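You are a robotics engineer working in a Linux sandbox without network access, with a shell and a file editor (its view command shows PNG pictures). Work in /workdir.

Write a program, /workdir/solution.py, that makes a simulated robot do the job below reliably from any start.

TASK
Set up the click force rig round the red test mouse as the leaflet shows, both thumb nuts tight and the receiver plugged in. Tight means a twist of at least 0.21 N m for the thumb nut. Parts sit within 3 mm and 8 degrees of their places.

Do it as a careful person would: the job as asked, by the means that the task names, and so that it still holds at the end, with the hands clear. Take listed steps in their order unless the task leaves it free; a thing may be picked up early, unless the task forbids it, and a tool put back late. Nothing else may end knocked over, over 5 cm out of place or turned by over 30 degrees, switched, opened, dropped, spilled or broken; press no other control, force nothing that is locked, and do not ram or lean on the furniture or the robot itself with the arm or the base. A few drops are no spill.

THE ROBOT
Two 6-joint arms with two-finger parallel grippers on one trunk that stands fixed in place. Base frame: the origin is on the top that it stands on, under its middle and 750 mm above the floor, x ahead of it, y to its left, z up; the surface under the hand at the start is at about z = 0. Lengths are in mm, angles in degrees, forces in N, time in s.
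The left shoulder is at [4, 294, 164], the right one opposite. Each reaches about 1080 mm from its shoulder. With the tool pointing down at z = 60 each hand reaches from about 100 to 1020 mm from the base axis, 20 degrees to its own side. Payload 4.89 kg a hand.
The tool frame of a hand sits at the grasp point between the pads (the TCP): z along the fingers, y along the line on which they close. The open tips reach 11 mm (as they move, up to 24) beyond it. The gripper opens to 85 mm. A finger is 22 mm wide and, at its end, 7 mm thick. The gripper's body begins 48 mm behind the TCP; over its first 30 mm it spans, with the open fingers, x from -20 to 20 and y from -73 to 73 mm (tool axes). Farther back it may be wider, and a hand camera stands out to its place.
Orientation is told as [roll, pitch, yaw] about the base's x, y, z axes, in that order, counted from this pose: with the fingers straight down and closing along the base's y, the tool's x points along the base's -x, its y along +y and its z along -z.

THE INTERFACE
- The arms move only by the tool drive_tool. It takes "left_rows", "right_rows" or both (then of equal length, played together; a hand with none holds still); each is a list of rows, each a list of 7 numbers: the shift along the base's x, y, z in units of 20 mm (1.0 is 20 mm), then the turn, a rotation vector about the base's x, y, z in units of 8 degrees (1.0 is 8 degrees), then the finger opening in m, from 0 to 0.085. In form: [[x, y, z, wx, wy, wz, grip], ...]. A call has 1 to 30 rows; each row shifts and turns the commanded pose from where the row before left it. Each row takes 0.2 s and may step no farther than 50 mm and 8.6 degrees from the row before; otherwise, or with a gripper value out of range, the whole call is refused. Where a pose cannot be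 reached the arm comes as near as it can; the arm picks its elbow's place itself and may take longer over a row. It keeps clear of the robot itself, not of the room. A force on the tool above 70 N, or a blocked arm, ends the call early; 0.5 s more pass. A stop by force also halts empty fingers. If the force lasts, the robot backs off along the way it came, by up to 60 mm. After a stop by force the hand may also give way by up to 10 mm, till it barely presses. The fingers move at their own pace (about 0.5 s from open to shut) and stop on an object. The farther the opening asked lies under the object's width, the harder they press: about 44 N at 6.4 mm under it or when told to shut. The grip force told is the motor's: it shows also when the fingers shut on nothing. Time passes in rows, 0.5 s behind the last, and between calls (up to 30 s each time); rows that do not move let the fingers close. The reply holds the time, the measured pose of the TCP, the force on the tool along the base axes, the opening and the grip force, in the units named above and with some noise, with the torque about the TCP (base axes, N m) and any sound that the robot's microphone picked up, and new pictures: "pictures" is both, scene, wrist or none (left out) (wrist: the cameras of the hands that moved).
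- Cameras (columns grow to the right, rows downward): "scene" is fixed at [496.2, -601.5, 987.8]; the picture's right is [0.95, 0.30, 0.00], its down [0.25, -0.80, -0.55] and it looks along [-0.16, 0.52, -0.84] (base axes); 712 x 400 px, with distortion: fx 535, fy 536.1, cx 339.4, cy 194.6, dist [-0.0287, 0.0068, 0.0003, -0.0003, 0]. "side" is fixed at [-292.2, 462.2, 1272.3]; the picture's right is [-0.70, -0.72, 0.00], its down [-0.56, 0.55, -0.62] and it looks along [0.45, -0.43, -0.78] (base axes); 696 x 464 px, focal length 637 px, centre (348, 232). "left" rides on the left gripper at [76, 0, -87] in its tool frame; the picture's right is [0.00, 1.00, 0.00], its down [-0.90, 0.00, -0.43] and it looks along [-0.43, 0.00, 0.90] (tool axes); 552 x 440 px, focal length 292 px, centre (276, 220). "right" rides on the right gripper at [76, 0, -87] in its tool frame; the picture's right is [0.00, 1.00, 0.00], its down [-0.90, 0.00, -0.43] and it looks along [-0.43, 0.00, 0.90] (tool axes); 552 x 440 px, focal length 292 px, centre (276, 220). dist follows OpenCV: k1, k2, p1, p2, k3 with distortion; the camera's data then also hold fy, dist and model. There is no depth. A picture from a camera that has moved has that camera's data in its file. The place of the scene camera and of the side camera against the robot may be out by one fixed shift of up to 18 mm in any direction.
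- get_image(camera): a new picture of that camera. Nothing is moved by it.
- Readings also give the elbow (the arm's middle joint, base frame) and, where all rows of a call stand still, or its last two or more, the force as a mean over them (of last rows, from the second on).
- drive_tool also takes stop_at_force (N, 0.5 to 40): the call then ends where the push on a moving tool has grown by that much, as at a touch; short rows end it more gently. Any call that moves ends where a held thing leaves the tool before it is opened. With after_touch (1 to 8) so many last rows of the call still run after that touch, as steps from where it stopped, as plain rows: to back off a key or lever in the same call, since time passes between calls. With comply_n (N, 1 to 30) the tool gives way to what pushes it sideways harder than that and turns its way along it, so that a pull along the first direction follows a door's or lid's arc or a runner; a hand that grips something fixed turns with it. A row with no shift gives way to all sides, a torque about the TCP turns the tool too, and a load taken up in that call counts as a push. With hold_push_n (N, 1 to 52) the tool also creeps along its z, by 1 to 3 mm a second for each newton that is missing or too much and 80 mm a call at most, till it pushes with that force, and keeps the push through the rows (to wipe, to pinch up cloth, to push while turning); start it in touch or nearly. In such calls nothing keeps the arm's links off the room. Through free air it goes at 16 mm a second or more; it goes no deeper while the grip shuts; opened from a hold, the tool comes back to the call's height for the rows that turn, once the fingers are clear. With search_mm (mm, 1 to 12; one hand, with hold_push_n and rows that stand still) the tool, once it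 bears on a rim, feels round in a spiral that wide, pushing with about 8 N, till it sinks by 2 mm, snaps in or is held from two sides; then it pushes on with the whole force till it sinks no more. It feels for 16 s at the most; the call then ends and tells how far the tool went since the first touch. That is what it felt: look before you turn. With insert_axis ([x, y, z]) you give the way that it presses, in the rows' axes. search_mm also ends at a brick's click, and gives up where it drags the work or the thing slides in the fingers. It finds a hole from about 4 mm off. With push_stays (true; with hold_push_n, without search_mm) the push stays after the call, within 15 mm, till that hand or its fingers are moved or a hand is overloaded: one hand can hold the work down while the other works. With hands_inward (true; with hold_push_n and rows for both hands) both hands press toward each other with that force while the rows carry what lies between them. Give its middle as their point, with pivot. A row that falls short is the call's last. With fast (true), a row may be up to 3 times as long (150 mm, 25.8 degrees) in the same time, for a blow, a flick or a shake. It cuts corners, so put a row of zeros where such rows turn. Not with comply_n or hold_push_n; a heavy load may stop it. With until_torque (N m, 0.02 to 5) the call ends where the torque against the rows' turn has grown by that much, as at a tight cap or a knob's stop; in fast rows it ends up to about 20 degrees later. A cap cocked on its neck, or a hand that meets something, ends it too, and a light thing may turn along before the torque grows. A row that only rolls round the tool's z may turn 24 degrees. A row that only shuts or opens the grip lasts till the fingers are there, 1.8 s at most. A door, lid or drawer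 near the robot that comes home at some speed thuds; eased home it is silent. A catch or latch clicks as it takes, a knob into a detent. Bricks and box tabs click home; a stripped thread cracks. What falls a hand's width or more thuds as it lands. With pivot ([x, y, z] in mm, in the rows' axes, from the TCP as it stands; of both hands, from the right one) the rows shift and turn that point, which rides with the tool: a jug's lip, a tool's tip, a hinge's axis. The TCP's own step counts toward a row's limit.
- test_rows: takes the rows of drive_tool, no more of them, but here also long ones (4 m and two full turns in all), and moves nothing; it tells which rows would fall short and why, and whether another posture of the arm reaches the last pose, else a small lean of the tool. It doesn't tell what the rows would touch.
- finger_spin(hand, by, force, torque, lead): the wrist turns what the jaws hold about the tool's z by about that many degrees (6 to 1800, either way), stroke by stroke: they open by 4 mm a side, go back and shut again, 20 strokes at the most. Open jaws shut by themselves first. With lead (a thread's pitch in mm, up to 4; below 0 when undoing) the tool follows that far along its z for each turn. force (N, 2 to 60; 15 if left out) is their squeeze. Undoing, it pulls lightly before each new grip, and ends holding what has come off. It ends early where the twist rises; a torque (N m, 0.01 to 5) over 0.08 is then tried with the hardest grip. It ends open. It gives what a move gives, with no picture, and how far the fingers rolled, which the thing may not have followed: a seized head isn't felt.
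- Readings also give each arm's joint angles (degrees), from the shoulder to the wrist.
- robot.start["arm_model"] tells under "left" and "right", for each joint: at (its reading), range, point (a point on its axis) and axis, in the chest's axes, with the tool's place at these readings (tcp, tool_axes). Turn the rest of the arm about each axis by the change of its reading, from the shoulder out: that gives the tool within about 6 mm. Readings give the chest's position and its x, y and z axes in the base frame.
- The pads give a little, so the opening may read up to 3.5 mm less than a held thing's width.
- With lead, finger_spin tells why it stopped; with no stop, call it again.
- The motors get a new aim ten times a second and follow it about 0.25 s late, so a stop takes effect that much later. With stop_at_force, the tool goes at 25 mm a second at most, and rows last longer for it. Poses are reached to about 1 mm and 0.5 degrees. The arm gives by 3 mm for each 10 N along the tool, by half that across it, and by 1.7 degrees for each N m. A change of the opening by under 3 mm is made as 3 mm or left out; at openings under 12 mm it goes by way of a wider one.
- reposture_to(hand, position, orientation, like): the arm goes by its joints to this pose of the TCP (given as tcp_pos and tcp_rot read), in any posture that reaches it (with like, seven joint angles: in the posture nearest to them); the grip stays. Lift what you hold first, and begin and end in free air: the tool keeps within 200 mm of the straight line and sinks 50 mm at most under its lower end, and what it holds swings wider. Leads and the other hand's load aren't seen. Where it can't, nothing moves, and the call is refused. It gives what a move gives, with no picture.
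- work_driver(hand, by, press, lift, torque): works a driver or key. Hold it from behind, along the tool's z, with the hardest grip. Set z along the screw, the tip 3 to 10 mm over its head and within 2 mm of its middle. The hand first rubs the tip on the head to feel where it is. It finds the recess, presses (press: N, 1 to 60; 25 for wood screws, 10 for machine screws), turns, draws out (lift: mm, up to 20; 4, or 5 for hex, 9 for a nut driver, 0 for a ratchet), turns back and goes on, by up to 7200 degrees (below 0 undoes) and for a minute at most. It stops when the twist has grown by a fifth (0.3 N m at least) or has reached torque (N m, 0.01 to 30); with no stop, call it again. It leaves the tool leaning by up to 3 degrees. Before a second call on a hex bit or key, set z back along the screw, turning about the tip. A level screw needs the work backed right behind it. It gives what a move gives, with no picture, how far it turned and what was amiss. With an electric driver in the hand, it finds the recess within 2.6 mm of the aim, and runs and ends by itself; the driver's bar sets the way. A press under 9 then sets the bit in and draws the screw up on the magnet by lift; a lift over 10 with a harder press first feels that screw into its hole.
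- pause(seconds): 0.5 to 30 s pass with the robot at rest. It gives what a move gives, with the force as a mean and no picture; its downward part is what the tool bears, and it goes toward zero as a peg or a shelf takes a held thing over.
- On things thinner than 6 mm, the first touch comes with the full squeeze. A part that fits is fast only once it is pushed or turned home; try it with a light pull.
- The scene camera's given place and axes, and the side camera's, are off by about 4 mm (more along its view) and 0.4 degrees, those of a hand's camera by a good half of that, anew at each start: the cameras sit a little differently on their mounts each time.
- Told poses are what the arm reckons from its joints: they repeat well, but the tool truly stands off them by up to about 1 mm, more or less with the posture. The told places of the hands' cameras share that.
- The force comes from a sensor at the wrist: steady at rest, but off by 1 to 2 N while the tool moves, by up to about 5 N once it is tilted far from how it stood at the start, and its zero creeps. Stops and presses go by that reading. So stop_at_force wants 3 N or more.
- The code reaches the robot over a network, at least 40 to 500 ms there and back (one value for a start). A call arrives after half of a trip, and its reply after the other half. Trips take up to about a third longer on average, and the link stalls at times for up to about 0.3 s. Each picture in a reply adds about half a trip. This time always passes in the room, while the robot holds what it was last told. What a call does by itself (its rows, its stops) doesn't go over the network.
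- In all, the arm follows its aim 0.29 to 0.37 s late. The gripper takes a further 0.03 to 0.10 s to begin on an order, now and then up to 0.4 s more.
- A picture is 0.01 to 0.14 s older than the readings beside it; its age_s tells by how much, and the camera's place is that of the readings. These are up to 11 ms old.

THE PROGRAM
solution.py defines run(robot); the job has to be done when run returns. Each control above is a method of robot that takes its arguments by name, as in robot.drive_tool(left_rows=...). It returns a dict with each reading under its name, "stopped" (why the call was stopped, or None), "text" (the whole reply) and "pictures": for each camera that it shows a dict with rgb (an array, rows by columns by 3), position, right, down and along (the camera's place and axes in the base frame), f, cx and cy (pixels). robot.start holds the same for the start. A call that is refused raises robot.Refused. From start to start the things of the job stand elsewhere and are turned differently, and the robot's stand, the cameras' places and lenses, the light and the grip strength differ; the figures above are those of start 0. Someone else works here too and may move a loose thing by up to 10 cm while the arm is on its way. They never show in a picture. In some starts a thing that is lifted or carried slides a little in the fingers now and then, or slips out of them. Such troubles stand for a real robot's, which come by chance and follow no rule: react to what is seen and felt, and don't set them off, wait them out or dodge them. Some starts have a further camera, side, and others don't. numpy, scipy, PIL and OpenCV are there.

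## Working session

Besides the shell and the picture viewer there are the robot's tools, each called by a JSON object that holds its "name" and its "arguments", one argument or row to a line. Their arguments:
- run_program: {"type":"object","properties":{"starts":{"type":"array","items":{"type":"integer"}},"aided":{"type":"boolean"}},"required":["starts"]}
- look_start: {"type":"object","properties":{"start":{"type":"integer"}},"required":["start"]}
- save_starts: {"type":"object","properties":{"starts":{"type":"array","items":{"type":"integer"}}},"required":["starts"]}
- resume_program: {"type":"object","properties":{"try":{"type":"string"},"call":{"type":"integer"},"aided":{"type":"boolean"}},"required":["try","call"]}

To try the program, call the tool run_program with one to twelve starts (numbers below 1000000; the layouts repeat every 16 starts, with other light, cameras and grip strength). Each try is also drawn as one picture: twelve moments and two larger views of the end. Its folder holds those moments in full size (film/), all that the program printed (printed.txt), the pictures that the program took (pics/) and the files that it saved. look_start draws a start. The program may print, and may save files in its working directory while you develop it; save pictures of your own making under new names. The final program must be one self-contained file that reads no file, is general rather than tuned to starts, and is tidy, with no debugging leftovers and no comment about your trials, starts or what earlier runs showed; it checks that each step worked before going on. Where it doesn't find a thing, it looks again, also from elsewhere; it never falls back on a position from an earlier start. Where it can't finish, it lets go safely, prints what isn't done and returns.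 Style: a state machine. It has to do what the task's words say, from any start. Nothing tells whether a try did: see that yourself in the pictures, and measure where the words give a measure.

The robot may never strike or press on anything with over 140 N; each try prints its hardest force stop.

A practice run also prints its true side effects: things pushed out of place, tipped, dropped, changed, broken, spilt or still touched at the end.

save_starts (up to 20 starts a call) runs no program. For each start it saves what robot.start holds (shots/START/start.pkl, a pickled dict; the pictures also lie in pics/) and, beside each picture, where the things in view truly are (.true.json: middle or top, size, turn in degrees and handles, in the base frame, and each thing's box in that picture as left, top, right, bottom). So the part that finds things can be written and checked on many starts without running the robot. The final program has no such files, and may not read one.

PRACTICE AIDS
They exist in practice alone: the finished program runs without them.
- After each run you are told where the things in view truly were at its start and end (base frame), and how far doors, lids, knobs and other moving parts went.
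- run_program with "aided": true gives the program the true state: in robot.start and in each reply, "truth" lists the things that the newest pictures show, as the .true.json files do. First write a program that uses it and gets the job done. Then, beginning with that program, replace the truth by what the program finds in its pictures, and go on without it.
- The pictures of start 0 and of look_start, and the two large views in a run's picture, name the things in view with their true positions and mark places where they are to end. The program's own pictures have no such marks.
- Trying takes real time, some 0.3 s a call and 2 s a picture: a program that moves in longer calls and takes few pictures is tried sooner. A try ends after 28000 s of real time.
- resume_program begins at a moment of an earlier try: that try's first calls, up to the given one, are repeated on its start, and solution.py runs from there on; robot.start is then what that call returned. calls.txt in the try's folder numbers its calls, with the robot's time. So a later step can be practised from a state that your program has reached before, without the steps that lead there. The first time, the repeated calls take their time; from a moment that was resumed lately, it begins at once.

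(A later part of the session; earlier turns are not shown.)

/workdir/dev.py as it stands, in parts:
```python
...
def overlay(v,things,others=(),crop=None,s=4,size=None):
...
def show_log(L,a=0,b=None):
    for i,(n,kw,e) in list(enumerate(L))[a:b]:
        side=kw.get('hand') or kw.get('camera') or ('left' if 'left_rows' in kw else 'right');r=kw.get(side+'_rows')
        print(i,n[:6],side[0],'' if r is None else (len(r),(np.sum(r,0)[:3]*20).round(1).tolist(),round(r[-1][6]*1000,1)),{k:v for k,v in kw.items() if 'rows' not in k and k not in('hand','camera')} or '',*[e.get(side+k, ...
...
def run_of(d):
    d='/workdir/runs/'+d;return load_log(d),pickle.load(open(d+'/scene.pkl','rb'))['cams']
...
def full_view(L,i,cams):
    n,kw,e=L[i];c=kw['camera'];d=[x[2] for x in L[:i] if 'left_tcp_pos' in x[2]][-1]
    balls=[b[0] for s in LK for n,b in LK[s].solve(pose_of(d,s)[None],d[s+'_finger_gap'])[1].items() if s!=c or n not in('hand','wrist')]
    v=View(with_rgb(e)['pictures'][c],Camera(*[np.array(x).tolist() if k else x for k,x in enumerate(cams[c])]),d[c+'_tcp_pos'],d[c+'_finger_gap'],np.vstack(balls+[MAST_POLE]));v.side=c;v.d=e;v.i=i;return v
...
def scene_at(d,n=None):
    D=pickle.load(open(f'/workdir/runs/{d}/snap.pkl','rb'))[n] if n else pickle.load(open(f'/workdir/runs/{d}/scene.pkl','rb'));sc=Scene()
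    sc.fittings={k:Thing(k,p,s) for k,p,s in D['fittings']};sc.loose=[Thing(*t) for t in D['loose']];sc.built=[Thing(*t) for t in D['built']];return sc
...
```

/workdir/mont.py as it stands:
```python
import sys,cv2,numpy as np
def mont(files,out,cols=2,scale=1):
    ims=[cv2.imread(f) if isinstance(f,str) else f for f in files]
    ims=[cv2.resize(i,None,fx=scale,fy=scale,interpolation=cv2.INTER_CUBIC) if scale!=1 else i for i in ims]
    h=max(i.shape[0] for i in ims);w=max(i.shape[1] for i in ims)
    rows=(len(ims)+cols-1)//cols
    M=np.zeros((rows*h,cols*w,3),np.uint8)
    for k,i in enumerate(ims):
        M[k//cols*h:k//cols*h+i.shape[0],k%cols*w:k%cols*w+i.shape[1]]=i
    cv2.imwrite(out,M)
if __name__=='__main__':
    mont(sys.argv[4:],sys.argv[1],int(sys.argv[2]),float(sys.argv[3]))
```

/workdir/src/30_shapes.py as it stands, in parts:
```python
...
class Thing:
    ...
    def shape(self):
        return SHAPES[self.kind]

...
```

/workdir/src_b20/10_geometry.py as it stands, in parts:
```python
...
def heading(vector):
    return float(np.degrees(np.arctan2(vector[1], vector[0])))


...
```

```bash
cd /workdir && export OMP_NUM_THREADS=1 && python - <<'E'
import pickle,numpy as np
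np.set_printoptions(suppress=True,linewidth=200,precision=2)
L=pickle.load(open('runs/025_start21/log.pkl','rb'))
for i in range(164,174):
    n,kw,r=L[i]
    print(i,n,{k:(np.array(v).shape if 'rows' in k else v) for k,v in kw.items()},r.get('clock'),r.get('left_tcp_pos'),r.get('left_tcp_rot'),r.get('left_joint angles'),r.get('left_force'),r.get('left_finger_gap'),r.get('right_tcp_pos'))
print(np.array(L[168][1]['left_rows']))
print(L[168][2]['text'])
E
```

```text
164 drive_tool {'left_rows': (1, 7)} 299.6 [323.3, -129.6, 119.1] [1.1, -1.8, 179.9] [50.9, 21.5, 0.0, 98.9, 120.1, 88.0, -129.2] [-0.4, -0.6, -0.2] 26.0 [447.0, -136.8, 419.5]
165 get_image {'camera': 'left'} None None None None None None None
166 drive_tool {'left_rows': (2, 7)} 301.2 [323.1, -186.1, 119.8] [0.9, -1.7, 179.9] [54.1, 27.7, 0.0, 89.3, 116.7, 88.1, -126.0] [-0.4, 0.2, -0.5] 26.0 [447.0, -136.8, 419.4]
167 get_image {'camera': 'left'} None None None None None None None
168 drive_tool {'left_rows': (16, 7)} 305.1 [337.8, 7.8, 87.5] [-0.2, -3.5, -113.2] [38.7, 10.0, 0.0, 120.6, 131.3, 86.6, -74.5] [-3.6, -3.0, -0.9] 69.9 [447.2, -136.4, 419.4]
169 pause {'seconds': 1.5} 307.3 [337.1, 6.7, 87.5] [-0.2, -2.9, -112.0] [39.1, 10.1, 0.0, 120.3, 131.0, 87.2, -72.9] [-5.4, -5.1, -0.1] 69.9 [447.1, -136.5, 419.4]
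170 drive_tool {'left_rows': (2, 7)} 309.4 [336.9, 7.2, 88.0] [-0.2, -2.9, -111.9] [39.0, 10.0, 0.0, 120.4, 131.1, 87.1, -72.9] [-1.8, 0.2, 0.8] 74.1 [447.1, -136.4, 419.4]
171 drive_tool {'left_rows': (12, 7), 'stop_at_force': 15} 312.7 [337.8, 7.2, 145.2] [-0.3, -3.0, -112.0] [39.0, 5.0, 0.0, 116.0, 121.6, 87.1, -73.0] [-0.4, -0.4, -0.2] 74.3 [447.1, -136.4, 419.4]
172 get_image {'camera': 'left'} None None None None None None None
173 drive_tool {'left_rows': (6, 7)} 316.3 [424.6, 116.0, 86.5] [0.0, 0.4, -63.9] [23.5, 8.1, 0.0, 122.6, 130.4, 90.2, -40.3] [-0.7, -0.7, -0.1] 70.4 [447.2, -136.4, 419.4]
[[-0.46  1.23 -0.34  0.05 -0.03  0.74  0.07]
 [-0.46  1.23 -0.34  0.04 -0.04  0.74  0.07]
 [-0.46  1.23 -0.34  0.04 -0.04  0.74  0.07]
 [-0.46  1.23 -0.34  0.03 -0.04  0.74  0.07]
 [-0.46  1.23 -0.34  0.03 -0.04  0.74  0.07]
 [ 0.67  0.82  0.    0.   -0.    0.97  0.07]
 [ 0.67  0.82  0.    0.    0.    0.97  0.07]
 [ 0.67  0.82  0.    0.    0.    0.97  0.07]
 [ 0.67  0.82  0.    0.    0.    0.97  0.07]
 [ 0.67  0.82  0.    0.    0.    0.97  0.07]
 [ 0.67  0.82  0.    0.    0.    0.97  0.07]
 [ 0.67  0.82  0.    0.    0.    0.97  0.07]
 [ 0.67  0.82  0.    0.    0.    0.97  0.07]
 [ 0.67  0.82  0.    0.    0.    0.97  0.07]
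 [ 0.67  0.82  0.    0.    0.    0.97  0.07]
 [ 0.67  0.82  0.    0.    0.    0.97  0.07]]
clock: 305.1
left_tcp_pos: [337.8, 7.8, 87.5]
left_tcp_rot: [-0.2, -3.5, -113.2]
left_force: [-3.6, -3.0, -0.9]
left_torque: [0.0, 0.07, -0.18]
left_finger_gap: 69.9
left_finger_force: 0.0
left_joint angles: [38.7, 10.0, 0.0, 120.6, 131.3, 86.6, -74.5]
left_elbow: [113.0, 368.9, 582.9]
right_tcp_pos: [447.2, -136.4, 419.4]
right_tcp_rot: [0.1, -0.1, 19.8]
right_force: [-0.1, 0.4, -0.4]
right_torque: [-0.06, -0.03, 0.0]
right_finger_gap: 85.1
right_finger_force: 0.1
right_joint angles: [20.0, -3.4, 0.0, 82.6, 79.3, 89.9, 0.2]
right_elbow: [34.0, -422.1, 588.0]
left joints allow a turn about the tool's z of: [100.0, -240.0]
chest position: [0.4, -0.1, 164.0]
chest axes: [[1.0, 0.0002, 0.0], [-0.0002, 1.0, 0.0], [0.0, 0.0, 1.0]]
stops so far: 1, the hardest at 103 N
stopped in row 13 (left hand): the force on the tool passed its limit at 103 N (the readings are from after the stop); the commanded pose is now the measured one
```

```bash
cd /workdir && export OMP_NUM_THREADS=1 && python - <<'E'
from dev import *
sc=scene_at('025_start21',167)
for t in sc.things:print(t.kind,t.centre,round(t.shape.height),round(heading(t.pose[:3,0])),round(t.score,2))
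L,C=run_of('025_start21')
for t in L[172][2]['truth']:print(t['name'],t['centre'],t.get('size'),t.get('yaw'),t.get('tilt'))
ims=[overlay(full_view(L,i,C),sc.things,sc.things,s=1.4) for i in (167,172)]
cv2.imwrite('o.png',np.hstack(ims))
E
ls runs/025_start21 runs/025_start21/film | head -40
```

```text
mast [-4.   0.  54.5] 109 0 1.0
plate [360.3  -79.96  39.5 ] 79 0 0.63
leaflet [612.73 -79.85 132.93] 266 0 0.8
rack [285.15 171.01  10.  ] 20 0 0.82
holder [ 206.56 -218.55   10.  ] 20 -5 0.63
pin [401.79 -53.59  19.25] 28 0 1.0
pin [ 401.72 -106.43   19.25] 28 0 1.0
pin [312.54 -52.03  19.25] 28 0 1.0
pin [ 312.47 -107.77   19.25] 28 0 1.0
receiver [ 322.21 -157.91   37.5 ] 33 0 1.0
spacer [399.61 272.54  20.  ] 40 0 0.94
bush [204.78 136.32  10.  ] 20 0 0.91
bush [399.9  209.35  10.  ] 20 0 0.89
bridge [ 443.12 -373.33    6.  ] 12 35 0.88
nut [ 427.46 -260.45    7.5 ] 15 0 0.88
spacer [112.54  43.85  20.  ] 40 0 0.87
nut [ 331.03 -238.72    7.5 ] 15 0 0.87
weight [ 209.63 -366.24    9.  ] 18 0 0.83
weight [ 287.78 -310.89    9.  ] 18 0 0.78
plunger [ 248.4  -136.71    7.86] 69 -36 0.77
plunger [365.11 345.89   7.86] 69 -40 0.76
mouse [424.98 117.13  16.  ] 32 -65 0.71
locating pin [401.0, -54.0, 19.0] [12.0, 12.0, 28.0] -24.0 0
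locating pin [312.0, -108.0, 19.0] [12.0, 12.0, 28.0] 46.0 0
locating pin [312.0, -52.0, 19.0] [12.0, 12.0, 28.0] -175.0 0
locating pin [402.0, -106.0, 19.0] [12.0, 12.0, 28.0] 50.0 0
red test mouse [425.0, 117.0, 16.0] [56.0, 100.0, 32.0] -155.0 0
guide bridge [442.0, -374.0, 6.0] [190.0, 32.0, 12.0] -146.0 0
spacer [399.0, 273.0, 20.0] [20.0, 20.0, 40.0] 37.0 0
guide bush [400.0, 209.0, 10.0] [19.0, 19.0, 20.0] -55.0 0
plunger [365.0, 346.0, 8.0] [18.0, 18.0, 69.0] 49.0 81
ring weight [209.0, -367.0, 9.0] [22.0, 22.0, 18.0] 138.0 0
spacer [112.0, 44.0, 20.0] [20.0, 20.0, 40.0] 170.0 0
guide bush [205.0, 136.0, 10.0] [19.0, 19.0, 20.0] -2.0 0
plunger [248.0, -137.0, 8.0] [18.0, 18.0, 69.0] 55.0 81
ring weight [288.0, -311.0, 9.0] [22.0, 22.0, 18.0] -147.0 0
red receiver [322.0, -158.0, 38.0] [16.0, 8.0, 33.0] -90.0 1
thumb nut [427.0, -261.0, 8.0] [30.0, 30.0, 15.0] 117.0 0
runs/025_start21:
calls.txt
film
film.png
grips.pkl
log.pkl
notes.txt
pics
printed.txt
scene.pkl
snap.pkl
solution.py

runs/025_start21/film:
00_0s.png
01_59s.png
02_136s.png
03_219s.png
04_350s.png
05_578s.png
06_987s.png
07_1224s.png
08_1509s.png
09_1856s.png
10_2283s.png
11_2799s.png
```

View /workdir/o.png

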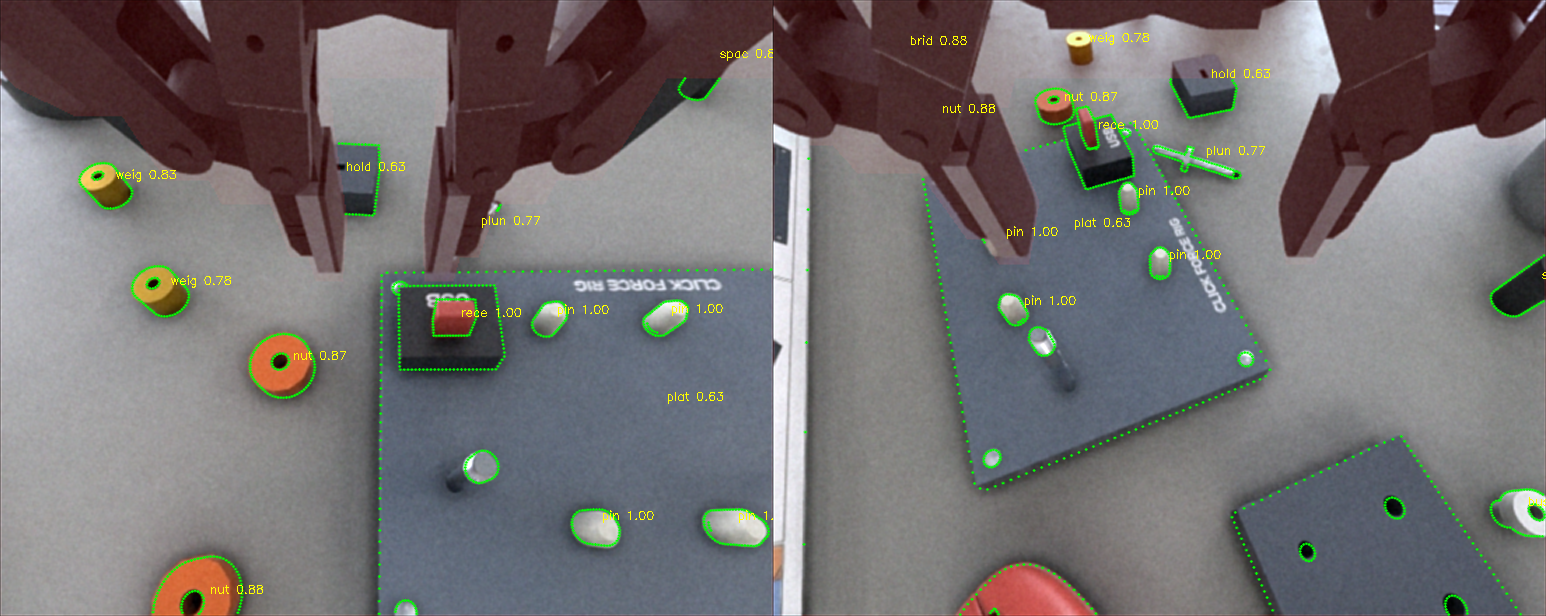

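```bash
cd /workdir && export OMP_NUM_THREADS=1 && sed -n 104,150p runs/025_start19/notes.txt | cut -c1-200; cat runs/025_start19/printed.txt | tail -20 | cut -c1-300; python - <<'E'
from dev import *
L,C=run_of('025_start19')
show_log(L,162,186)
for i in range(162,200):
    for t in L[i][2].get('truth',[]):
        if 'mouse' in t['name']:print(i,t['centre'],t['yaw'],t['tilt'])
E
```

```text
162 choose
162 mouse approach
162  plan left [362.74  68.39  16.  ] [362.74  68.39  36.  ] [ 0.  0. 36.] True 5.61 70.0
164  seen [ 0.55 -0.85  0.  ] 0.7 0.0
164 grasp
168  shut 55.2 56 [ 0.2  -0.23  0.9 ] [-0.24 -0.12  0.87] 33.4
169  grip [0.75 0.   1.1 ] 0.58 188
170 carry
171 TROUBLE the left arm stopped on its way: stopped in row 7 (left hand): the held thing left the tool; the commanded pose is now the measured one
171 recover
174 choose
174 mouse approach
174  plan left [377.83  61.78  16.  ] [377.83  61.78  36.  ] [-0.  0. 36.] True 4.41 70.0
176  seen [ 0.09 -0.34  0.  ] 0.71 0.0
176 grasp
179  shut 55.6 56 [-0.03  0.36  0.4 ] [-0.23 -0.2   0.44] 32.7
180  grip [ 0.45 -0.    0.37] 0.59 190
181 carry
182 TROUBLE the left arm stopped on its way: stopped in row 26 (left hand): the held thing left the tool; the commanded pose is now the measured one
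182 recover
185 choose
185 verify
189  rig [-0.04  0.47  0.06] -0.08 0.51 930
189  on mouse [ 1.62 -0.84  0.83] 0.47 0.04
194  rig [-0.12 -0.04  0.24] -0.08 0.42 965
194  on mouse [0.41 0.36 0.44] 0.24 0.02
199  rig [-0.27  0.17 -0.04] 0.04 0.55 957
199  on mouse [ 1.64 -1.1   0.75] 0.62 0.02
199 choose
199 search
383 choose
383 verify
389  rig [-0.25  0.55 -0.02] 0.58 0.47 1010
389  on mouse [ 0.09 -1.45 -0.38] 0.2 0.03
394  rig [-0.4   0.39 -0.36] 0.61 0.49 988
394  on mouse [3.04 0.39 0.51] 0.36 0.05
399  rig [ 0.07  0.6  -0.25] 0.56 0.53 1040
399  on mouse [ 0.29 -2.25  0.34] 0.24 0.03
399 choose
399 search
587 give_up
587 finish
mouse: the left arm stopped on its way: stopped in row 7 (left hand): the held thing left the tool; the commanded pose is now the measured one
mouse: the left arm stopped on its way: stopped in row 26 (left hand): the held thing left the tool; the commanded pose is now the measured one
Not done: mouse, spacer 1, spacer 2, bridge, thumb nut 1, thumb nut 2, bush 1, bush 2, plunger 1, plunger 2, weight 1, weight 2
589 calls real 1056 cpu 142
162 get_im l         
163 drive_ l (24, [90.9, 253.8, -24.4], np.float64(70.0))  [363.3, 69.2, 93.3] [-0.1, -0.1, -8.4] [-0.1, -0.2, 0.0] 70.4 0.1  
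164 get_im l         
165 drive_ l (1, [0.6, -0.9, -12.0], np.float64(70.0))  [363.6, 69.0, 81.0] [0.0, -0.1, -9.0] [0.0, 0.0, 0.2] 70.4 0.0  
166 drive_ l (1, [0.0, -1.0, 1.0], np.float64(70.0))  [363.6, 67.9, 81.7] [0.0, -0.1, -8.9] [0.3, -0.2, 0.1] 70.4 0.0  
167 drive_ l (12, [0.0, 0.0, -46.0], np.float64(70.0)) {'stop_at_force': 8} [363.5, 67.3, 36.5] [0.0, -0.1, -8.9] [-0.2, 0.7, 0.4] 70.4 0.0  
168 drive_ l (2, [0.0, 0.0, 0.0], 47.0)  [363.5, 67.3, 36.9] [-0.1, -0.2, -9.0] [0.0, -0.3, 0.5] 55.2 33.4  
169 get_im l         
170 drive_ l (5, [0.0, 0.0, 58.0], 47.0)  [363.4, 67.2, 94.2] [0.0, -0.1, -9.0] [0.2, -0.2, -0.7] 55.2 33.3  
171 drive_ l (27, [-55.6, -147.5, -2.0], 47.0)  [378.2, 45.4, 126.3] [0.1, 0.0, -51.3] [0.0, -0.3, -0.5] 47.6 0.0 stopped in row 7 (left hand): the held thing left the tool; the commanded pose is now the measured one stopped in row 7 (left hand): the held thing left the tool; the commanded pose is now the measured one
172 pause r  {'seconds': 1.5} [517.5, -288.2, 419.2] [0.1, 0.0, -0.1] [0.1, -0.5, 0.6] 85.2 0.0  
173 drive_ l (2, [0.0, 0.0, 0.0], 63.0)  [378.0, 45.5, 126.2] [0.1, 0.0, -51.2] [0.1, 0.4, 0.0] 63.6 0.0  
174 get_im l         
175 drive_ l (5, [-0.4, 16.4, -32.3], np.float64(70.0))  [377.8, 62.1, 93.7] [0.0, 0.2, -12.5] [0.0, -0.4, 0.3] 70.4 0.0  
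176 get_im l         
177 drive_ l (1, [0.1, -0.3, -12.0], np.float64(70.0))  [377.7, 62.0, 81.6] [0.0, 0.2, -12.5] [0.1, -0.1, 0.8] 70.4 0.1  
178 drive_ l (12, [0.0, 0.0, -46.0], np.float64(70.0)) {'stop_at_force': 8} [378.0, 61.8, 36.1] [0.0, 0.2, -12.5] [0.2, 0.0, 0.3] 70.4 0.1  
179 drive_ l (2, [0.0, 0.0, 0.0], 47.0)  [377.9, 61.8, 36.4] [0.0, 0.2, -12.5] [-0.2, 0.0, 0.2] 55.6 32.7  
180 get_im l         
181 drive_ l (5, [0.0, 0.0, 58.0], 47.0)  [377.6, 61.7, 93.9] [0.0, 0.2, -12.5] [-0.4, -0.1, -1.1] 55.6 33.5  
182 drive_ l (26, [-70.2, -141.4, -2.0], 47.0)  [329.2, -74.3, 92.8] [-0.2, 0.0, 179.6] [0.1, -0.3, 0.0] 48.0 1.0 stopped in row 26 (left hand): the held thing left the tool; the commanded pose is now the measured one stopped in row 26 (left hand): the held thing left the tool; the commanded pose is now the measured one
183 pause r  {'seconds': 1.5} [517.5, -288.2, 419.2] [0.1, 0.0, -0.1] [0.1, -0.5, 0.6] 85.2 0.0  
184 drive_ l (2, [0.0, 0.0, 0.0], 63.0)  [328.9, -74.5, 92.7] [-0.2, 0.0, 179.7] [0.2, -0.3, 0.0] 62.8 0.0  
185 get_im l         
162 [363.0, 68.0, 16.0] 82.0 0
163 [363.0, 68.0, 16.0] 82.0 0
164 [363.0, 68.0, 16.0] 82.0 0
165 [363.0, 68.0, 16.0] 82.0 0
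166 [363.0, 68.0, 16.0] 82.0 0
167 [363.0, 68.0, 16.0] 82.0 0
168 [363.0, 67.0, 16.0] 82.0 0
169 [363.0, 67.0, 16.0] 82.0 0
170 [362.0, 67.0, 73.0] 82.0 0
171 [378.0, 62.0, 16.0] 78.0 0
172 [378.0, 62.0, 16.0] 78.0 0
173 [378.0, 62.0, 16.0] 78.0 0
174 [378.0, 62.0, 16.0] 78.0 0
175 [378.0, 62.0, 16.0] 78.0 0
176 [378.0, 62.0, 16.0] 78.0 0
177 [378.0, 62.0, 16.0] 78.0 0
178 [378.0, 62.0, 16.0] 78.0 0
179 [377.0, 62.0, 16.0] 78.0 0
180 [377.0, 62.0, 16.0] 78.0 0
181 [377.0, 62.0, 74.0] 78.0 0
182 [358.0, -74.0, 40.0] -70.0 30
183 [358.0, -74.0, 40.0] -70.0 30
184 [358.0, -74.0, 40.0] -70.0 30
185 [358.0, -74.0, 40.0] -70.0 30
186 [358.0, -74.0, 40.0] -70.0 30
187 [358.0, -74.0, 40.0] -70.0 30
188 [358.0, -74.0, 40.0] -70.0 30
189 [358.0, -74.0, 40.0] -70.0 30
190 [358.0, -74.0, 40.0] -70.0 30
191 [358.0, -74.0, 40.0] -70.0 30
192 [358.0, -74.0, 40.0] -70.0 30
193 [358.0, -74.0, 40.0] -70.0 30
194 [358.0, -74.0, 40.0] -70.0 30
195 [358.0, -74.0, 40.0] -70.0 30
196 [358.0, -74.0, 40.0] -70.0 30
197 [358.0, -74.0, 40.0] -70.0 30
198 [358.0, -74.0, 40.0] -70.0 30
199 [358.0, -74.0, 40.0] -70.0 30
```

```bash
cd /workdir && sed -n 95,218p src/30_shapes.py
```

```text
RACK_TOP = 20.0
RACK_HOLES = [(x, y) for x in (24.0, -22.0) for y in (60.0, 20.0, -20.0, -60.0)]

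SHAPES = {
    "plate": Shape([block("slate", 80, 110, 0, PLATE_TOP), block("black", 18, 23, PLATE_TOP, SOCKET_TOP, (-43, -78))]
                   + [lathed(None, [(PLATE_TOP, 4), (66, 4)], at) for at in POSTS]
                   + [lathed("steel", [(66, 4), (76, 4), (POST_TOP, 3)], at) for at in POSTS]
                   + [lathed("white", [(PLATE_TOP, 4), (PLATE_TOP + 0.4, 4)], at) for at in rectangle(70, 100, 0)],
                   [hole(4.2, PLATE_TOP, at) for at in PIN_HOLES]
                   + [("hole", rectangle(2.5, 6.25, SOCKET_TOP, SOCKET), Z)]),
    "rack": Shape([block("black", 45, 85, 0, RACK_TOP)],
                  [hole(radius, RACK_TOP, at) for at, radius in zip(RACK_HOLES, (6.25, 6.25, 3.2, 3.2) + (4.3,) * 4)]),
    "holder": Shape([block("black", 20, 25, 0, 20)]),
    "leaflet": Shape([Piece("white", apply(shift(0, 0, 4) @ turn(Y, -60.3), box_corners((0, -210, -3), (302, 210, 0)))),
                      Piece(None, apply(shift(0, 0, 4) @ turn(Y, -60.3), box_corners((0, -209, -9), (60, 209, -1)))),
                      Piece(None, np.vstack([rectangle(85, 100, 0, (95, 0)), rectangle(1, 100, 200, (125, 0))]))]),
    "mast": Shape([lathed(None, [(0, 47), (85, 47)]), block(None, 84, 30, 85, 109, (-4, 0))]),
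    "pin": Shape([lathed("steel", [(0, 2.8), (1.2, 3.9), (9, 3.9)]), lathed("cream", [(9, 6), (23, 6), (28.5, 3.4)])]),
    "spacer": Shape([lathed("black", [(0, 10), (40, 10)])], bore(4.4, 40)),
    "nut": Shape([lathed("black", [(0, 8), (3.4, 8)]), lathed("orange", [(3.4, 14.7), (15, 14.7)])], bore(4.2, 15)),
    "bush": Shape([lathed("white", [(0, 6), (11, 6)]), lathed("white", [(11, 9.5), (20, 9.5)])], bore(3.3, 20)),
    "weight": Shape([lathed("brass", [(0, 10.8), (18, 10.8)])], bore(3.3, 18)),
    "plunger": Shape([lathed("black", [(0, 1), (1.5, 2.1), (5.5, 3)]), lathed("steel", [(5.5, 2.7), (40.2, 2.7)]),
                      lathed("steel", [(40.2, 8.9), (COLLAR_TOP, 8.9)]),
                      lathed("steel", [(COLLAR_TOP, 2.6), (66, 2.6), (69, 1.4)])]),
    "spigot": Shape([lathed("white", [(COLLAR_TOP - 0.2, 8.7), (COLLAR_TOP, 8.7)]),  # a plunger's top, seen from above
                     lathed("steel", [(COLLAR_TOP, 2.7), (66, 2.7)]), lathed("white", [(66.5, 2.5), (69, 1.4)])]),
    "bridge": Shape([block("blue", 95, 16, 0, 12)],
                    [rim for x, radius in ((78, 4.8), (-78, 4.8), (14.5, 6.25), (-14.5, 6.25))
                     for rim in bore(radius, 12, (x, 0))]),
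    "receiver": Shape([block("steel", 2.25, 6, 0, 12),
                       Piece("red", np.vstack([block(None, 3.3, 7.3, 12, 33).points, block(None, 3.9, 7.9, 12.6, 32.4).points]))]),
    "mouse": Shape([Piece(None, mouse_layers([(0, -48, 48, 26), (6, -49, 49, 27)])),
                    Piece("red", mouse_layers([(6, -50, 50, 27.7), (12, -50.3, 50.3, 28), (18, -49.5, 48.8, 28.3),
                                               (24, -44.3, 38, 25.3), (29, -34.3, 18.6, 17), (32, -20, 0, 6)]))],
                   [("wheel", apply(shift(27.5, 0, 27.3) @ turn(Y, 14), rectangle(11.5, 4.5, 0)), Z)]),
}


@dataclass(eq=False)
class Hold:
    """A place where the pads can take a part, in the part's frame."""
    width: float
    band: tuple  # the stretch of the part's axis that should lie between the pads
    flat: float = 0.0  # half the length of the faces that the pads meet; 0 where the part is round
    closing: tuple = (0, 1, 0)
    floors: tuple = ()  # each a direction, and how far along it from the part's end the pads have to stay
    penalty: float = 0.0  # holds that have one serve only to move the part to a better place
    aside: tuple = (0, 0)  # where the pads' middle is, off the part's axis

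    @property
    def bears(self):
        """Whether it is near enough to the part's middle to lift it by."""
        return abs(self.aside[0]) < 50

    def fills(self, gap):
        return -4.5 < gap - self.width < 2

    @property
    def face(self):
        return np.array([(self.aside[0] + x, self.aside[1], z)
                         for x in sorted({-self.flat, 0, self.flat}) for z in np.linspace(*self.band, 12)])


@dataclass
class Part:
    """What there is to know about a kind of part, apart from its shape."""
    count: int
    paint: str
    tilts: tuple  # at which it can rest on a level surface
    holds: list
    sunk: float  # the height on it that the pads have to stay above when it is seated
    symmetry: float = 0.0  # the turn about its axis that leaves it the same; 0 for any
    reversible: bool = False  # the same upside down


def by_the_ends(length):
    return Hold(length, (length / 2,) * 2, flat=1.5, closing=(0, 0, 1), penalty=3.0)


PARTS = {
    "mouse": Part(1, "red", (0,), [Hold(56, (10, 20), 10, way) for way in (Y, -Y)], 4, symmetry=360),
    "bridge": Part(1, "blue", (0,), [Hold(32, (2, 12), 10, penalty=abs(x) / 30, aside=(x, 0)) for x in (0, 40, -40, 80, -80)],
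                   1, symmetry=180, reversible=True),
    "receiver": Part(1, "red", (0, 90), [Hold(15.5, (17, 33), 3.5, way) for way in (Y, -Y)] + [by_the_ends(33)], 12,
                     symmetry=360),
    "nut": Part(2, "orange", (0, 180, 90), [Hold(29.5, (4, 15))], 2),
    "weight": Part(2, "brass", (0, 90), [Hold(22, (4, 18)), by_the_ends(18)], 0, reversible=True),
    "spacer": Part(2, "black", (0, 90), [Hold(20, (23, 40)), by_the_ends(40)], 0, reversible=True),
    "pin": Part(4, "white", (0, 90), [Hold(12, (11, 23)), by_the_ends(28.5)], 10),
    "bush": Part(2, "white", (0, 180, 90, 70), [Hold(19, (11, 20)), by_the_ends(20)], 11),
    "plunger": Part(2, "white", (80.7,), [Hold(6, (46, 66), floors=((Z, 46.0),)),
                                          Hold(6, (18, 38), floors=((-Z, 30.5),), penalty=1.0)]
                    + [Hold(4.1, (42.2, 42.2), 1.5, Z, ((X, 13.0),), 4.0, (6.5, y)) for y in (0, 5, -5)], COLLAR_TOP),
}


@dataclass(eq=False)
class Thing:
    kind: str
    pose: np.ndarray
    score: float = 1.0
    sharpness: float = 0.0
    failures: int = 0

    @property
    def shape(self):
        return SHAPES[self.kind]

    @property
    def centre(self):
        return apply(self.pose, self.shape.centre)

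    @property
    def tilt(self):
        return float(np.degrees(np.arccos(np.clip(self.pose[2, 2], -1, 1))))


def resting_pose(kind, attitude, yaw, spot):
    """The pose of a part that rests with its middle over the spot."""
    shape, pose = SHAPES[kind], turn(Z, yaw) @ attitude
    return shift(np.subtract(spot, (*apply(pose, shape.centre)[:2], apply(pose, shape.points)[:, 2].min()))) @ pose
```

```bash
cd /workdir && for d in runs/01[4-9]_* runs/025_*; do n=$(grep -E "left the tool|slid in|no longer" $d/printed.txt | sed -E 's/: the (left|right) arm stopped on its way: stopped in row ([0-9]+).*/ OUT/; s/: the part has slid in the fingers/ SLID/; s/: the part is no longer in the hand/ GONE/; s/: the part is no longer where it was seen/ MOVED/' | tr '\n' ';'); echo "${d#runs/}: $n $(tail -2 $d/printed.txt | head -1 | cut -c1-30)"; done; cat src/47_scene.py
```

```text
014_start4:  Not done: weight 1, weight 2
015_start4:  IndexError: list index out of 
016_start4:  Not done: weight 2
017_start1: bridge OUT;bridge OUT; Not done: bridge, thumb nut 1,
017_start10:  The rig is set up.
017_start11:  The rig is set up.
017_start12:  The rig is set up.
017_start2:  The rig is set up.
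017_start3: mouse OUT;bridge OUT;weight 1 OUT; The rig is set up.
018_start1: plunger 2 SLID;weight 1 SLID;weight 1 SLID;weight 1 SLID;weight 1 SLID;weight 2 MOVED;weight 2 MOVED;weight 2 MOVED; Not done: weight 2
018_start13: weight 1 SLID; Not done: plunger 1, weight 1,
018_start14: locating pin 2 OUT;weight 1 SLID;plunger 1 MOVED;plunger 1 MOVED;plunger 1 MOVED; Not done: plunger 1, weight 1,
018_start15: locating pin 3 OUT;weight 2 SLID; Not done: plunger 2, weight 2
018_start5: bridge SLID;plunger 1 SLID;plunger 1 OUT;plunger 2 MOVED;weight 2 SLID; Not done: plunger 2, weight 2
018_start6: locating pin 1 OUT;thumb nut 1 OUT; Not done: plunger 2, weight 2
018_start7: weight 1 SLID;weight 2 SLID; The rig is set up.
018_start9: weight 2 OUT;weight 2 SLID;weight 2 SLID; The rig is set up.
019_start17:  Not done: plunger 2, weight 2
019_start18:  Not done: plunger 2, weight 2
019_start20:  Not done: plunger 2, weight 2
019_start21:  Not done: plunger 2, weight 2
019_start23: weight 2 MOVED;weight 2 MOVED; Not done: plunger 1, weight 1
019_start24: plunger 2 OUT; Not done: plunger 2, weight 1,
019_start38:  Not done: plunger 2, weight 2
025_start16: weight 1 SLID; The rig is set up.
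025_start17: plunger 2 SLID; The rig is set up.
025_start19: mouse OUT;mouse OUT; Not done: mouse, spacer 1, spa
025_start21:  Not done: plunger 1, plunger 2
025_start24:  Not done: plunger 1, plunger 2
025_start26: mouse SLID;spacer 1 OUT;weight 1 OUT; Not done: plunger 1, plunger 2
025_start28:  Not done: plunger 1, plunger 2
025_start29: plunger 1 OUT;weight 2 OUT;weight 2 OUT;weight 2 SLID; The rig is set up.
class Patch:
    """A patch of one paint in a view: its outline, and its middle, length and heading on the table."""

    def __init__(self, view, pixels):
        self.view, self.hull = view, cv2.convexHull(pixels).astype(np.float32)
        (x, y), sides, yaw = cv2.minAreaRect(view.on_level(self.hull[:, 0], 12.0)[:, :2].astype(np.float32))
        self.spot, self.width, self.length = np.array([x, y, 12.0]), min(sides), max(sides)
        self.middle, self.yaw = view.project(self.spot), yaw + 90 * (sides[1] > sides[0])

    def likeness(self, hull):
        """How well it matches another convex outline: their common area over their joint area."""
        common = cv2.intersectConvexConvex(self.hull, hull)[0]
        return common / (cv2.contourArea(self.hull) + cv2.contourArea(hull) - common + 1e-6)

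    def likeness_to(self, points):
        return self.likeness(cv2.convexHull(self.view.project(points).astype(np.float32)))


def level_freedoms(thing):
    """The ways in which a thing at rest on a level surface can be out of place."""
    is_round = thing.kind in PARTS and not PARTS[thing.kind].symmetry and abs(thing.pose[2, 2]) > 0.999
    return sliding(X, Y) + ([] if is_round else turning(thing, Z))


def overlap(first, second):
    """How deep two things would lie in each other."""
    if np.linalg.norm(first.centre - second.centre) > first.shape.radius + second.shape.radius:
        return 0.0
    small, large = sorted((first, second), key=lambda thing: thing.shape.radius)
    points = apply(inverse(large.pose) @ small.pose, np.vstack([small.shape.skin] + [piece.centre for piece in small.shape.pieces]))
    return max(-(points @ piece.planes[:, :3].T + piece.planes[:, 3]).max(axis=1).min() for piece in large.shape.pieces)


def holder_under(thing):
    """The holder, in a list, where the thing is the receiver standing in it."""
    stands = thing.kind == "receiver" and thing.tilt < 1 and abs(thing.pose[2, 3] - HOLDER_FLOOR) < 1
    return [Thing("holder", raised(thing.pose, -HOLDER_FLOOR))] if stands else []


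class Scene:
    """Where everything is: the fittings of the workplace, the loose parts and the parts built into the rig."""
    CREDIBLE, CERTAIN = 0.4, 0.64

    def __init__(self):
        self.fittings = {"mast": Thing("mast", np.eye(4))}
        self.loose, self.built = [], []
        self.work_radius = 540.0

    @property
    def things(self):
        return [*self.fittings.values(), *self.built, *self.loose]

    def ground(self, point):
        """The height of the level surface under the point."""
        for kind in ("plate", "rack", "holder"):
            if kind in self.fittings:
                low, high = SHAPES[kind].boxes[0]
                local = apply(inverse(self.fittings[kind].pose), point)
                if (low < local)[:2].all() and (local < high)[:2].all():
                    return float(high[2])
        return 0.0

    def is_possible(self, thing):
        """Whether a part can rest like this: not on a brink, and not inside something else."""
        if holder_under(thing):
            return True
        return (len({self.ground(spot) for spot in thing.centre + circle(4, count=4)}) == 1
                and all(overlap(thing, other) < 2 for other in [*self.fittings.values(), *self.built]))

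    def guesses(self, paint, patch):
        """The parts, in every way that they can rest, that a patch of paint might be, and how like it they look."""
        if paint == "white":  # of a standing pin, often only the top is lit
            pose = raised(shift(patch.view.on_level(patch.middle, 26.0)), -26.0)
            yield Thing("pin", pose), 0.2 + patch.likeness_to(apply(pose, circle(5, 26.0)))
        for kind, part in PARTS.items():
            if part.paint != paint or not 0.2 < patch.length / (2 * SHAPES[kind].radius) < 1.5:
                continue
            for tilt, level in itertools.product(part.tilts, (0.0, PLATE_TOP, RACK_TOP)):
                in_holder = kind == "receiver" and tilt == 0
                attitude, floor = turn(Y, tilt), level + HOLDER_FLOOR * in_holder
                height = Thing(kind, resting_pose(kind, attitude, 0, (0, 0, floor))).centre[2]
                x, y, _ = patch.view.on_level(patch.middle, height)
                if level != (0.0 if in_holder else self.ground((x, y, 0))):
                    continue
                if in_holder:
                    yaws = range(-75, 90, 30)
                elif not part.symmetry and tilt % 180 == 0:
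                    yaws = [0]
                else:
                    halved = part.reversible or (part.symmetry == 180 and tilt == 0)
                    turns = np.arange(0, 180 if halved else 360, 180 if SHAPES[kind].radius > 30 else 45)
                    yaws = patch.yaw + turns
                for angle in yaws:
                    pose = resting_pose(kind, attitude, angle, (x, y, floor))
                    yield Thing(kind, pose), 0.1 * (tilt % 180 == 0) + patch.likeness_to(apply(pose, SHAPES[kind].points))

    def weigh(self, thing, views, reach, others):
        """The thing fitted to its best views, scored by its edges and its paint; None where they show too little."""
        results = []
        for view in sorted(views, key=lambda view: np.linalg.norm(view.eye - thing.centre)):
            if len(results) < 3 and view.overlooks(thing.centre, thing.shape.radius):
                found = fit(thing, [view], level_freedoms(thing), reach, others + holder_under(thing))
                result = Thing(thing.kind, found.pose, found.score * min(1.0, 0.5 + found.share / 1.6),
                               found.share ** 2 * view.scale(thing.centre), thing.failures)
                if found.share > 0.4:
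                    result.score *= view.painted_share(result) if thing.kind in PARTS else 1.0
                    results.append(result)
        if not results:
            return None
        best = max(results, key=lambda result: result.sharpness * result.score)
        best.score = np.average([result.score for result in results], weights=[result.sharpness for result in results])
        return best

    def patches(self, view, paint):
        """The patches of a paint in the work area that are not on the rig's or the workplace's own surfaces."""
        plate = self.fittings["plate"]
        alike = ("leaflet", "mast") if paint == "black" else ("leaflet",)
        margin = int(1000 / view.eye[2])
        ignored = view.silhouette([thing for thing in self.fittings.values() if thing.kind in alike]
                                  + [thing for thing in self.built if PARTS[thing.kind].paint == paint], margin)
        if paint == "white":
            bright = [piece.points for piece in plate.shape.pieces[2:]] + LETTERING
            ignored |= view.cover([apply(plate.pose, points) for points in bright], margin)
        patches = []
        for strength, span in itertools.product(range(1, int(view.paints[paint].max()) + 1), (3, 11)):
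            mask = ((view.paints[paint] >= strength) & ~ignored).astype(np.uint8)
            groups = cv2.connectedComponents(cv2.dilate(mask, np.ones((span, span), np.uint8)))[1] * mask
            for rows, columns in value_indices(groups, ignore_value=0).values():
                if len(rows) > 14:
                    patch = Patch(view, np.c_[columns, rows].astype(np.int32))
                    if (view.overlooks(patch.spot) and np.linalg.norm(patch.spot - plate.centre) < self.work_radius
                            and patch.width > 3 and all(patch.likeness(other.hull) < 0.7 for other in patches)):
                        patches.append(patch)
        return patches

    def discover(self, views, known):
        """Parts that account for the patches of paint that nothing known accounts for."""
        found, standing = [], [*self.fittings.values(), *self.built]
        for paint, view in itertools.product(dict.fromkeys(part.paint for part in PARTS.values()), views):
            for patch in self.patches(view, paint):
                sure = [thing for thing in known + found if thing.score > self.CERTAIN
                        and (PARTS[thing.kind].paint == paint or paint in ("white", "black"))]
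                if view.covers(sure, patch.middle):
                    continue
                guesses = dict(self.guesses(paint, patch))
                options = []
                for guess in sorted(guesses, key=guesses.get, reverse=True)[:14]:
                    if guesses[guess] < 0.33 or (options and options[-1].score > 0.85):
                        break
                    option = self.weigh(guess, [view], np.clip(guess.shape.radius / 5, 4, 12), standing)
                    if option and option.score > self.CREDIBLE:
                        options.append(option)
                for option in sorted(options, key=lambda thing: -thing.score)[:3]:
                    option = self.weigh(option, views, 3, standing + [thing for thing in sure if overlap(thing, option) < 2])
                    if option and self.is_possible(option):
                        found.append(option)
        return found

    def update(self, views):
        """Brings the loose things up to date with what the views show."""
        rack = self.fittings.get("rack")
        again = rack and self.weigh(rack, views, 4, self.things)
        if rack is None or (again and again.score < 0.3):
            rack = find_by_holes("rack", RACK_HOLES, RACK_TOP, views) or rack
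        if rack:
            self.fittings["rack"] = rack

        unseen, seen = [], []
        for thing in self.loose:
            again = self.weigh(thing, views, 4, self.things)
            if again is None or (again.sharpness < 0.55 and again.score < thing.score):
                unseen.append(thing)
            else:
                seen.append(again)
        ranked = sorted(seen + unseen + self.discover(views, seen), key=lambda thing: -thing.score)
        self.loose = []
        for thing in ranked:
            surplus = sum(other.kind == thing.kind for other in self.loose + self.built) >= PARTS[thing.kind].count
            if thing.score > (self.CERTAIN if surplus else self.CREDIBLE) \
                    and all(overlap(thing, other) < 2 for other in self.loose):
                self.loose.append(thing)
        for thing in reversed(self.loose):
            for holder in holder_under(thing):
                self.fittings["holder"] = self.weigh(holder, views, 6, [thing]) or holder

    def loose_of(self, kind):
        return [thing for thing in self.loose if thing.kind == kind]

    def forget_at(self, thing):
        self.loose = [other for other in self.loose if overlap(thing, other) < 2]

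    def build(self, thing):
        self.forget_at(thing)
        self.built.append(thing)

    def nearest(self, thing, within):
        """The loose part of the same kind that is now about where the thing was, or None."""
        apart = {other: np.linalg.norm(other.centre - thing.centre) for other in self.loose_of(thing.kind)}
        return min((other for other in apart if apart[other] < within), key=apart.get, default=None)
```

```bash
cd /workdir && for d in runs/019_* runs/025_*; do echo "${d#runs/}: $(grep -E ' back | on bridge| offset' $d/notes.txt | head -5 | sed -E 's/the (left|right) tool.*//; s/stopped in row.*//; s/^[0-9]+ +//' | tr '\n' '|' | tr -s ' ' | cut -c1-260)"; done
```

```text
019_start17: back [-1.33 -0.35 -0.78] [ 4.1 -1. -2. ] |on bridge [-0.83 -0.21 -0.37] 0.24 0.7|on bridge [-0.36 -0.24 -0.73] 1.53 0.83|on bridge [-0.69 -0.02 -0.08] 1.95 0.74|
019_start18: back [-1.14 -0.16 0.97] [ 0.8 -1.5 -1.2] |on bridge [-0.55 -0.54 -0.33] 1.76 0.7|on bridge [-0.55 -0.59 0.03] 0.12 0.83|on bridge [-0.59 -0.48 -0.29] 1.29 0.71|on bridge [ 0.53 0.13 -2.32] 0.44 0.7|
019_start20: back [-1.15 0.24 0.19] [ 0. -0.6 -1. ] |on bridge [-0.92 0.11 -0.58] 1.29 0.74|on bridge [-0.32 0.21 -0.79] 1.73 0.83|on bridge [-0.8 0.35 -0.41] 0.19 0.72|
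019_start21: back [-0.72 -0.53 0.54] [ 0.6 -0.1 -1.8] stops so far: 1, the hardest at 76 N |on bridge [-0.57 -0.09 0.21] 1.41 0.72|on bridge [-0.37 -0.03 -0.7 ] 0.96 0.78|on bridge [-0.47 0.07 0.31] 1.76 0.74|
019_start23: back [-0.84 0.18 -0.05] [ 3.3 0.4 -1.6] head pan, tilt: [-4.3, 64.3]|on bridge [-0.6 0.36 -0.37] 1.24 0.67|on bridge [-0.76 0.39 0. ] 0.69 0.87|on bridge [-0.65 0.42 0.11] 1.43 0.76|on bridge [-0.16 0.47 -1.11] 0.47 0.76|
019_start24: back [-0.97 0.02 -0.11] [ 0.2 0.9 -1.3] head pan, tilt: [19.9, 64.9] |on bridge [-0.45 -0.52 -0.5 ] 1.16 0.68|on bridge [-0.58 -0.36 0.21] 1.55 0.77|on bridge [-0.44 -0.44 -0.51] 1.14 0.75|
019_start38: back [-0.91 0.49 0.33] [ 2. 1.3 -1.1] |on bridge [-0.69 0.16 -0.32] 1.38 0.71|on bridge [-0.29 0.36 -0.79] 1.69 0.8|on bridge [-0.56 0.29 0.1 ] 1.48 0.74|
025_start16: back [-0.02 0.14 0.65] [ 0.9 0.1 -1.4] |on bridge [-0.58 -0.03 -0.13] 1.04 0.7|on bridge [-0.84 -0.28 -0.72] 0.06 0.82|offset [-0.78 -0.13 0. ]|on bridge [-0.57 0.12 -0.32] 1.26 0.72|
025_start17: back [-1.2 -0.47 0.11] [ 1.8 0. -2.7] |on bridge [-0.67 -0.18 -0.29] 1.43 0.69|on bridge [-0.36 -0.13 -0.66] 1.69 0.83|offset [-0.61 0.01 0. ]|on bridge [-0.67 0.24 0.11] 2.17 0.75|
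025_start19: 
025_start21: back [-0.74 -0.66 1.29] [ 2.3 -0.1 -1.7] stops so far: 1, the hardest at 103 N |on bridge [-0.38 -0.56 0.05] 2.45 0.74|on bridge [-0.05 -0.2 -0.88] 2.5 0.85|offset [-0.58 -0.3 0. ]|on bridge [-0.32 -0.3 0.14] 2.12 0.77|
025_start24: back [-0.32 0.43 0.25] [ 0.7 0.5 -0.2] head pan, tilt: [19.9, 64.9] |on bridge [-0.55 -0.32 -0.32] 0.78 0.67|on bridge [-0.48 -0.28 0.02] 1.32 0.75|offset [-0.51 -0.33 0. ]|on bridge [-0.39 -0.44 -0.26] 1.22 0.75|
025_start26: back [-0.13 0.01 0.82] [ 0.3 0.8 -1.6] |on bridge [-0.38 -0.32 -0.27] 1.32 0.65|on bridge [ 0.02 -0.47 -0.39] 0.64 0.73|offset [-0.05 -0.72 0. ]|on bridge [-0.08 -0.16 -0.31] 1.54 0.71|
025_start28: back [-1.34 -1.37 -0.48] [ 1.2 -0.1 -1.4] |on bridge [-0.54 -0.66 -0.76] 0.49 0.66|on bridge [-0.07 -0.51 -0.95] 1.62 0.77|offset [-0.53 -0.53 0. ]|on bridge [-0.49 -0.49 -0.41] 1.0 0.73|
025_start29: back [-0.45 -0.58 1.26] [ 1.2 0.7 -0.7] |on bridge [-0.98 -0.21 -0.11] 1.65 0.73|on bridge [-0.15 -0.11 -0.68] 2.16 0.76|offset [-0.54 -0.15 0. ]|on bridge [-0.68 -0.32 -0.38] 0.62 0.76|
```

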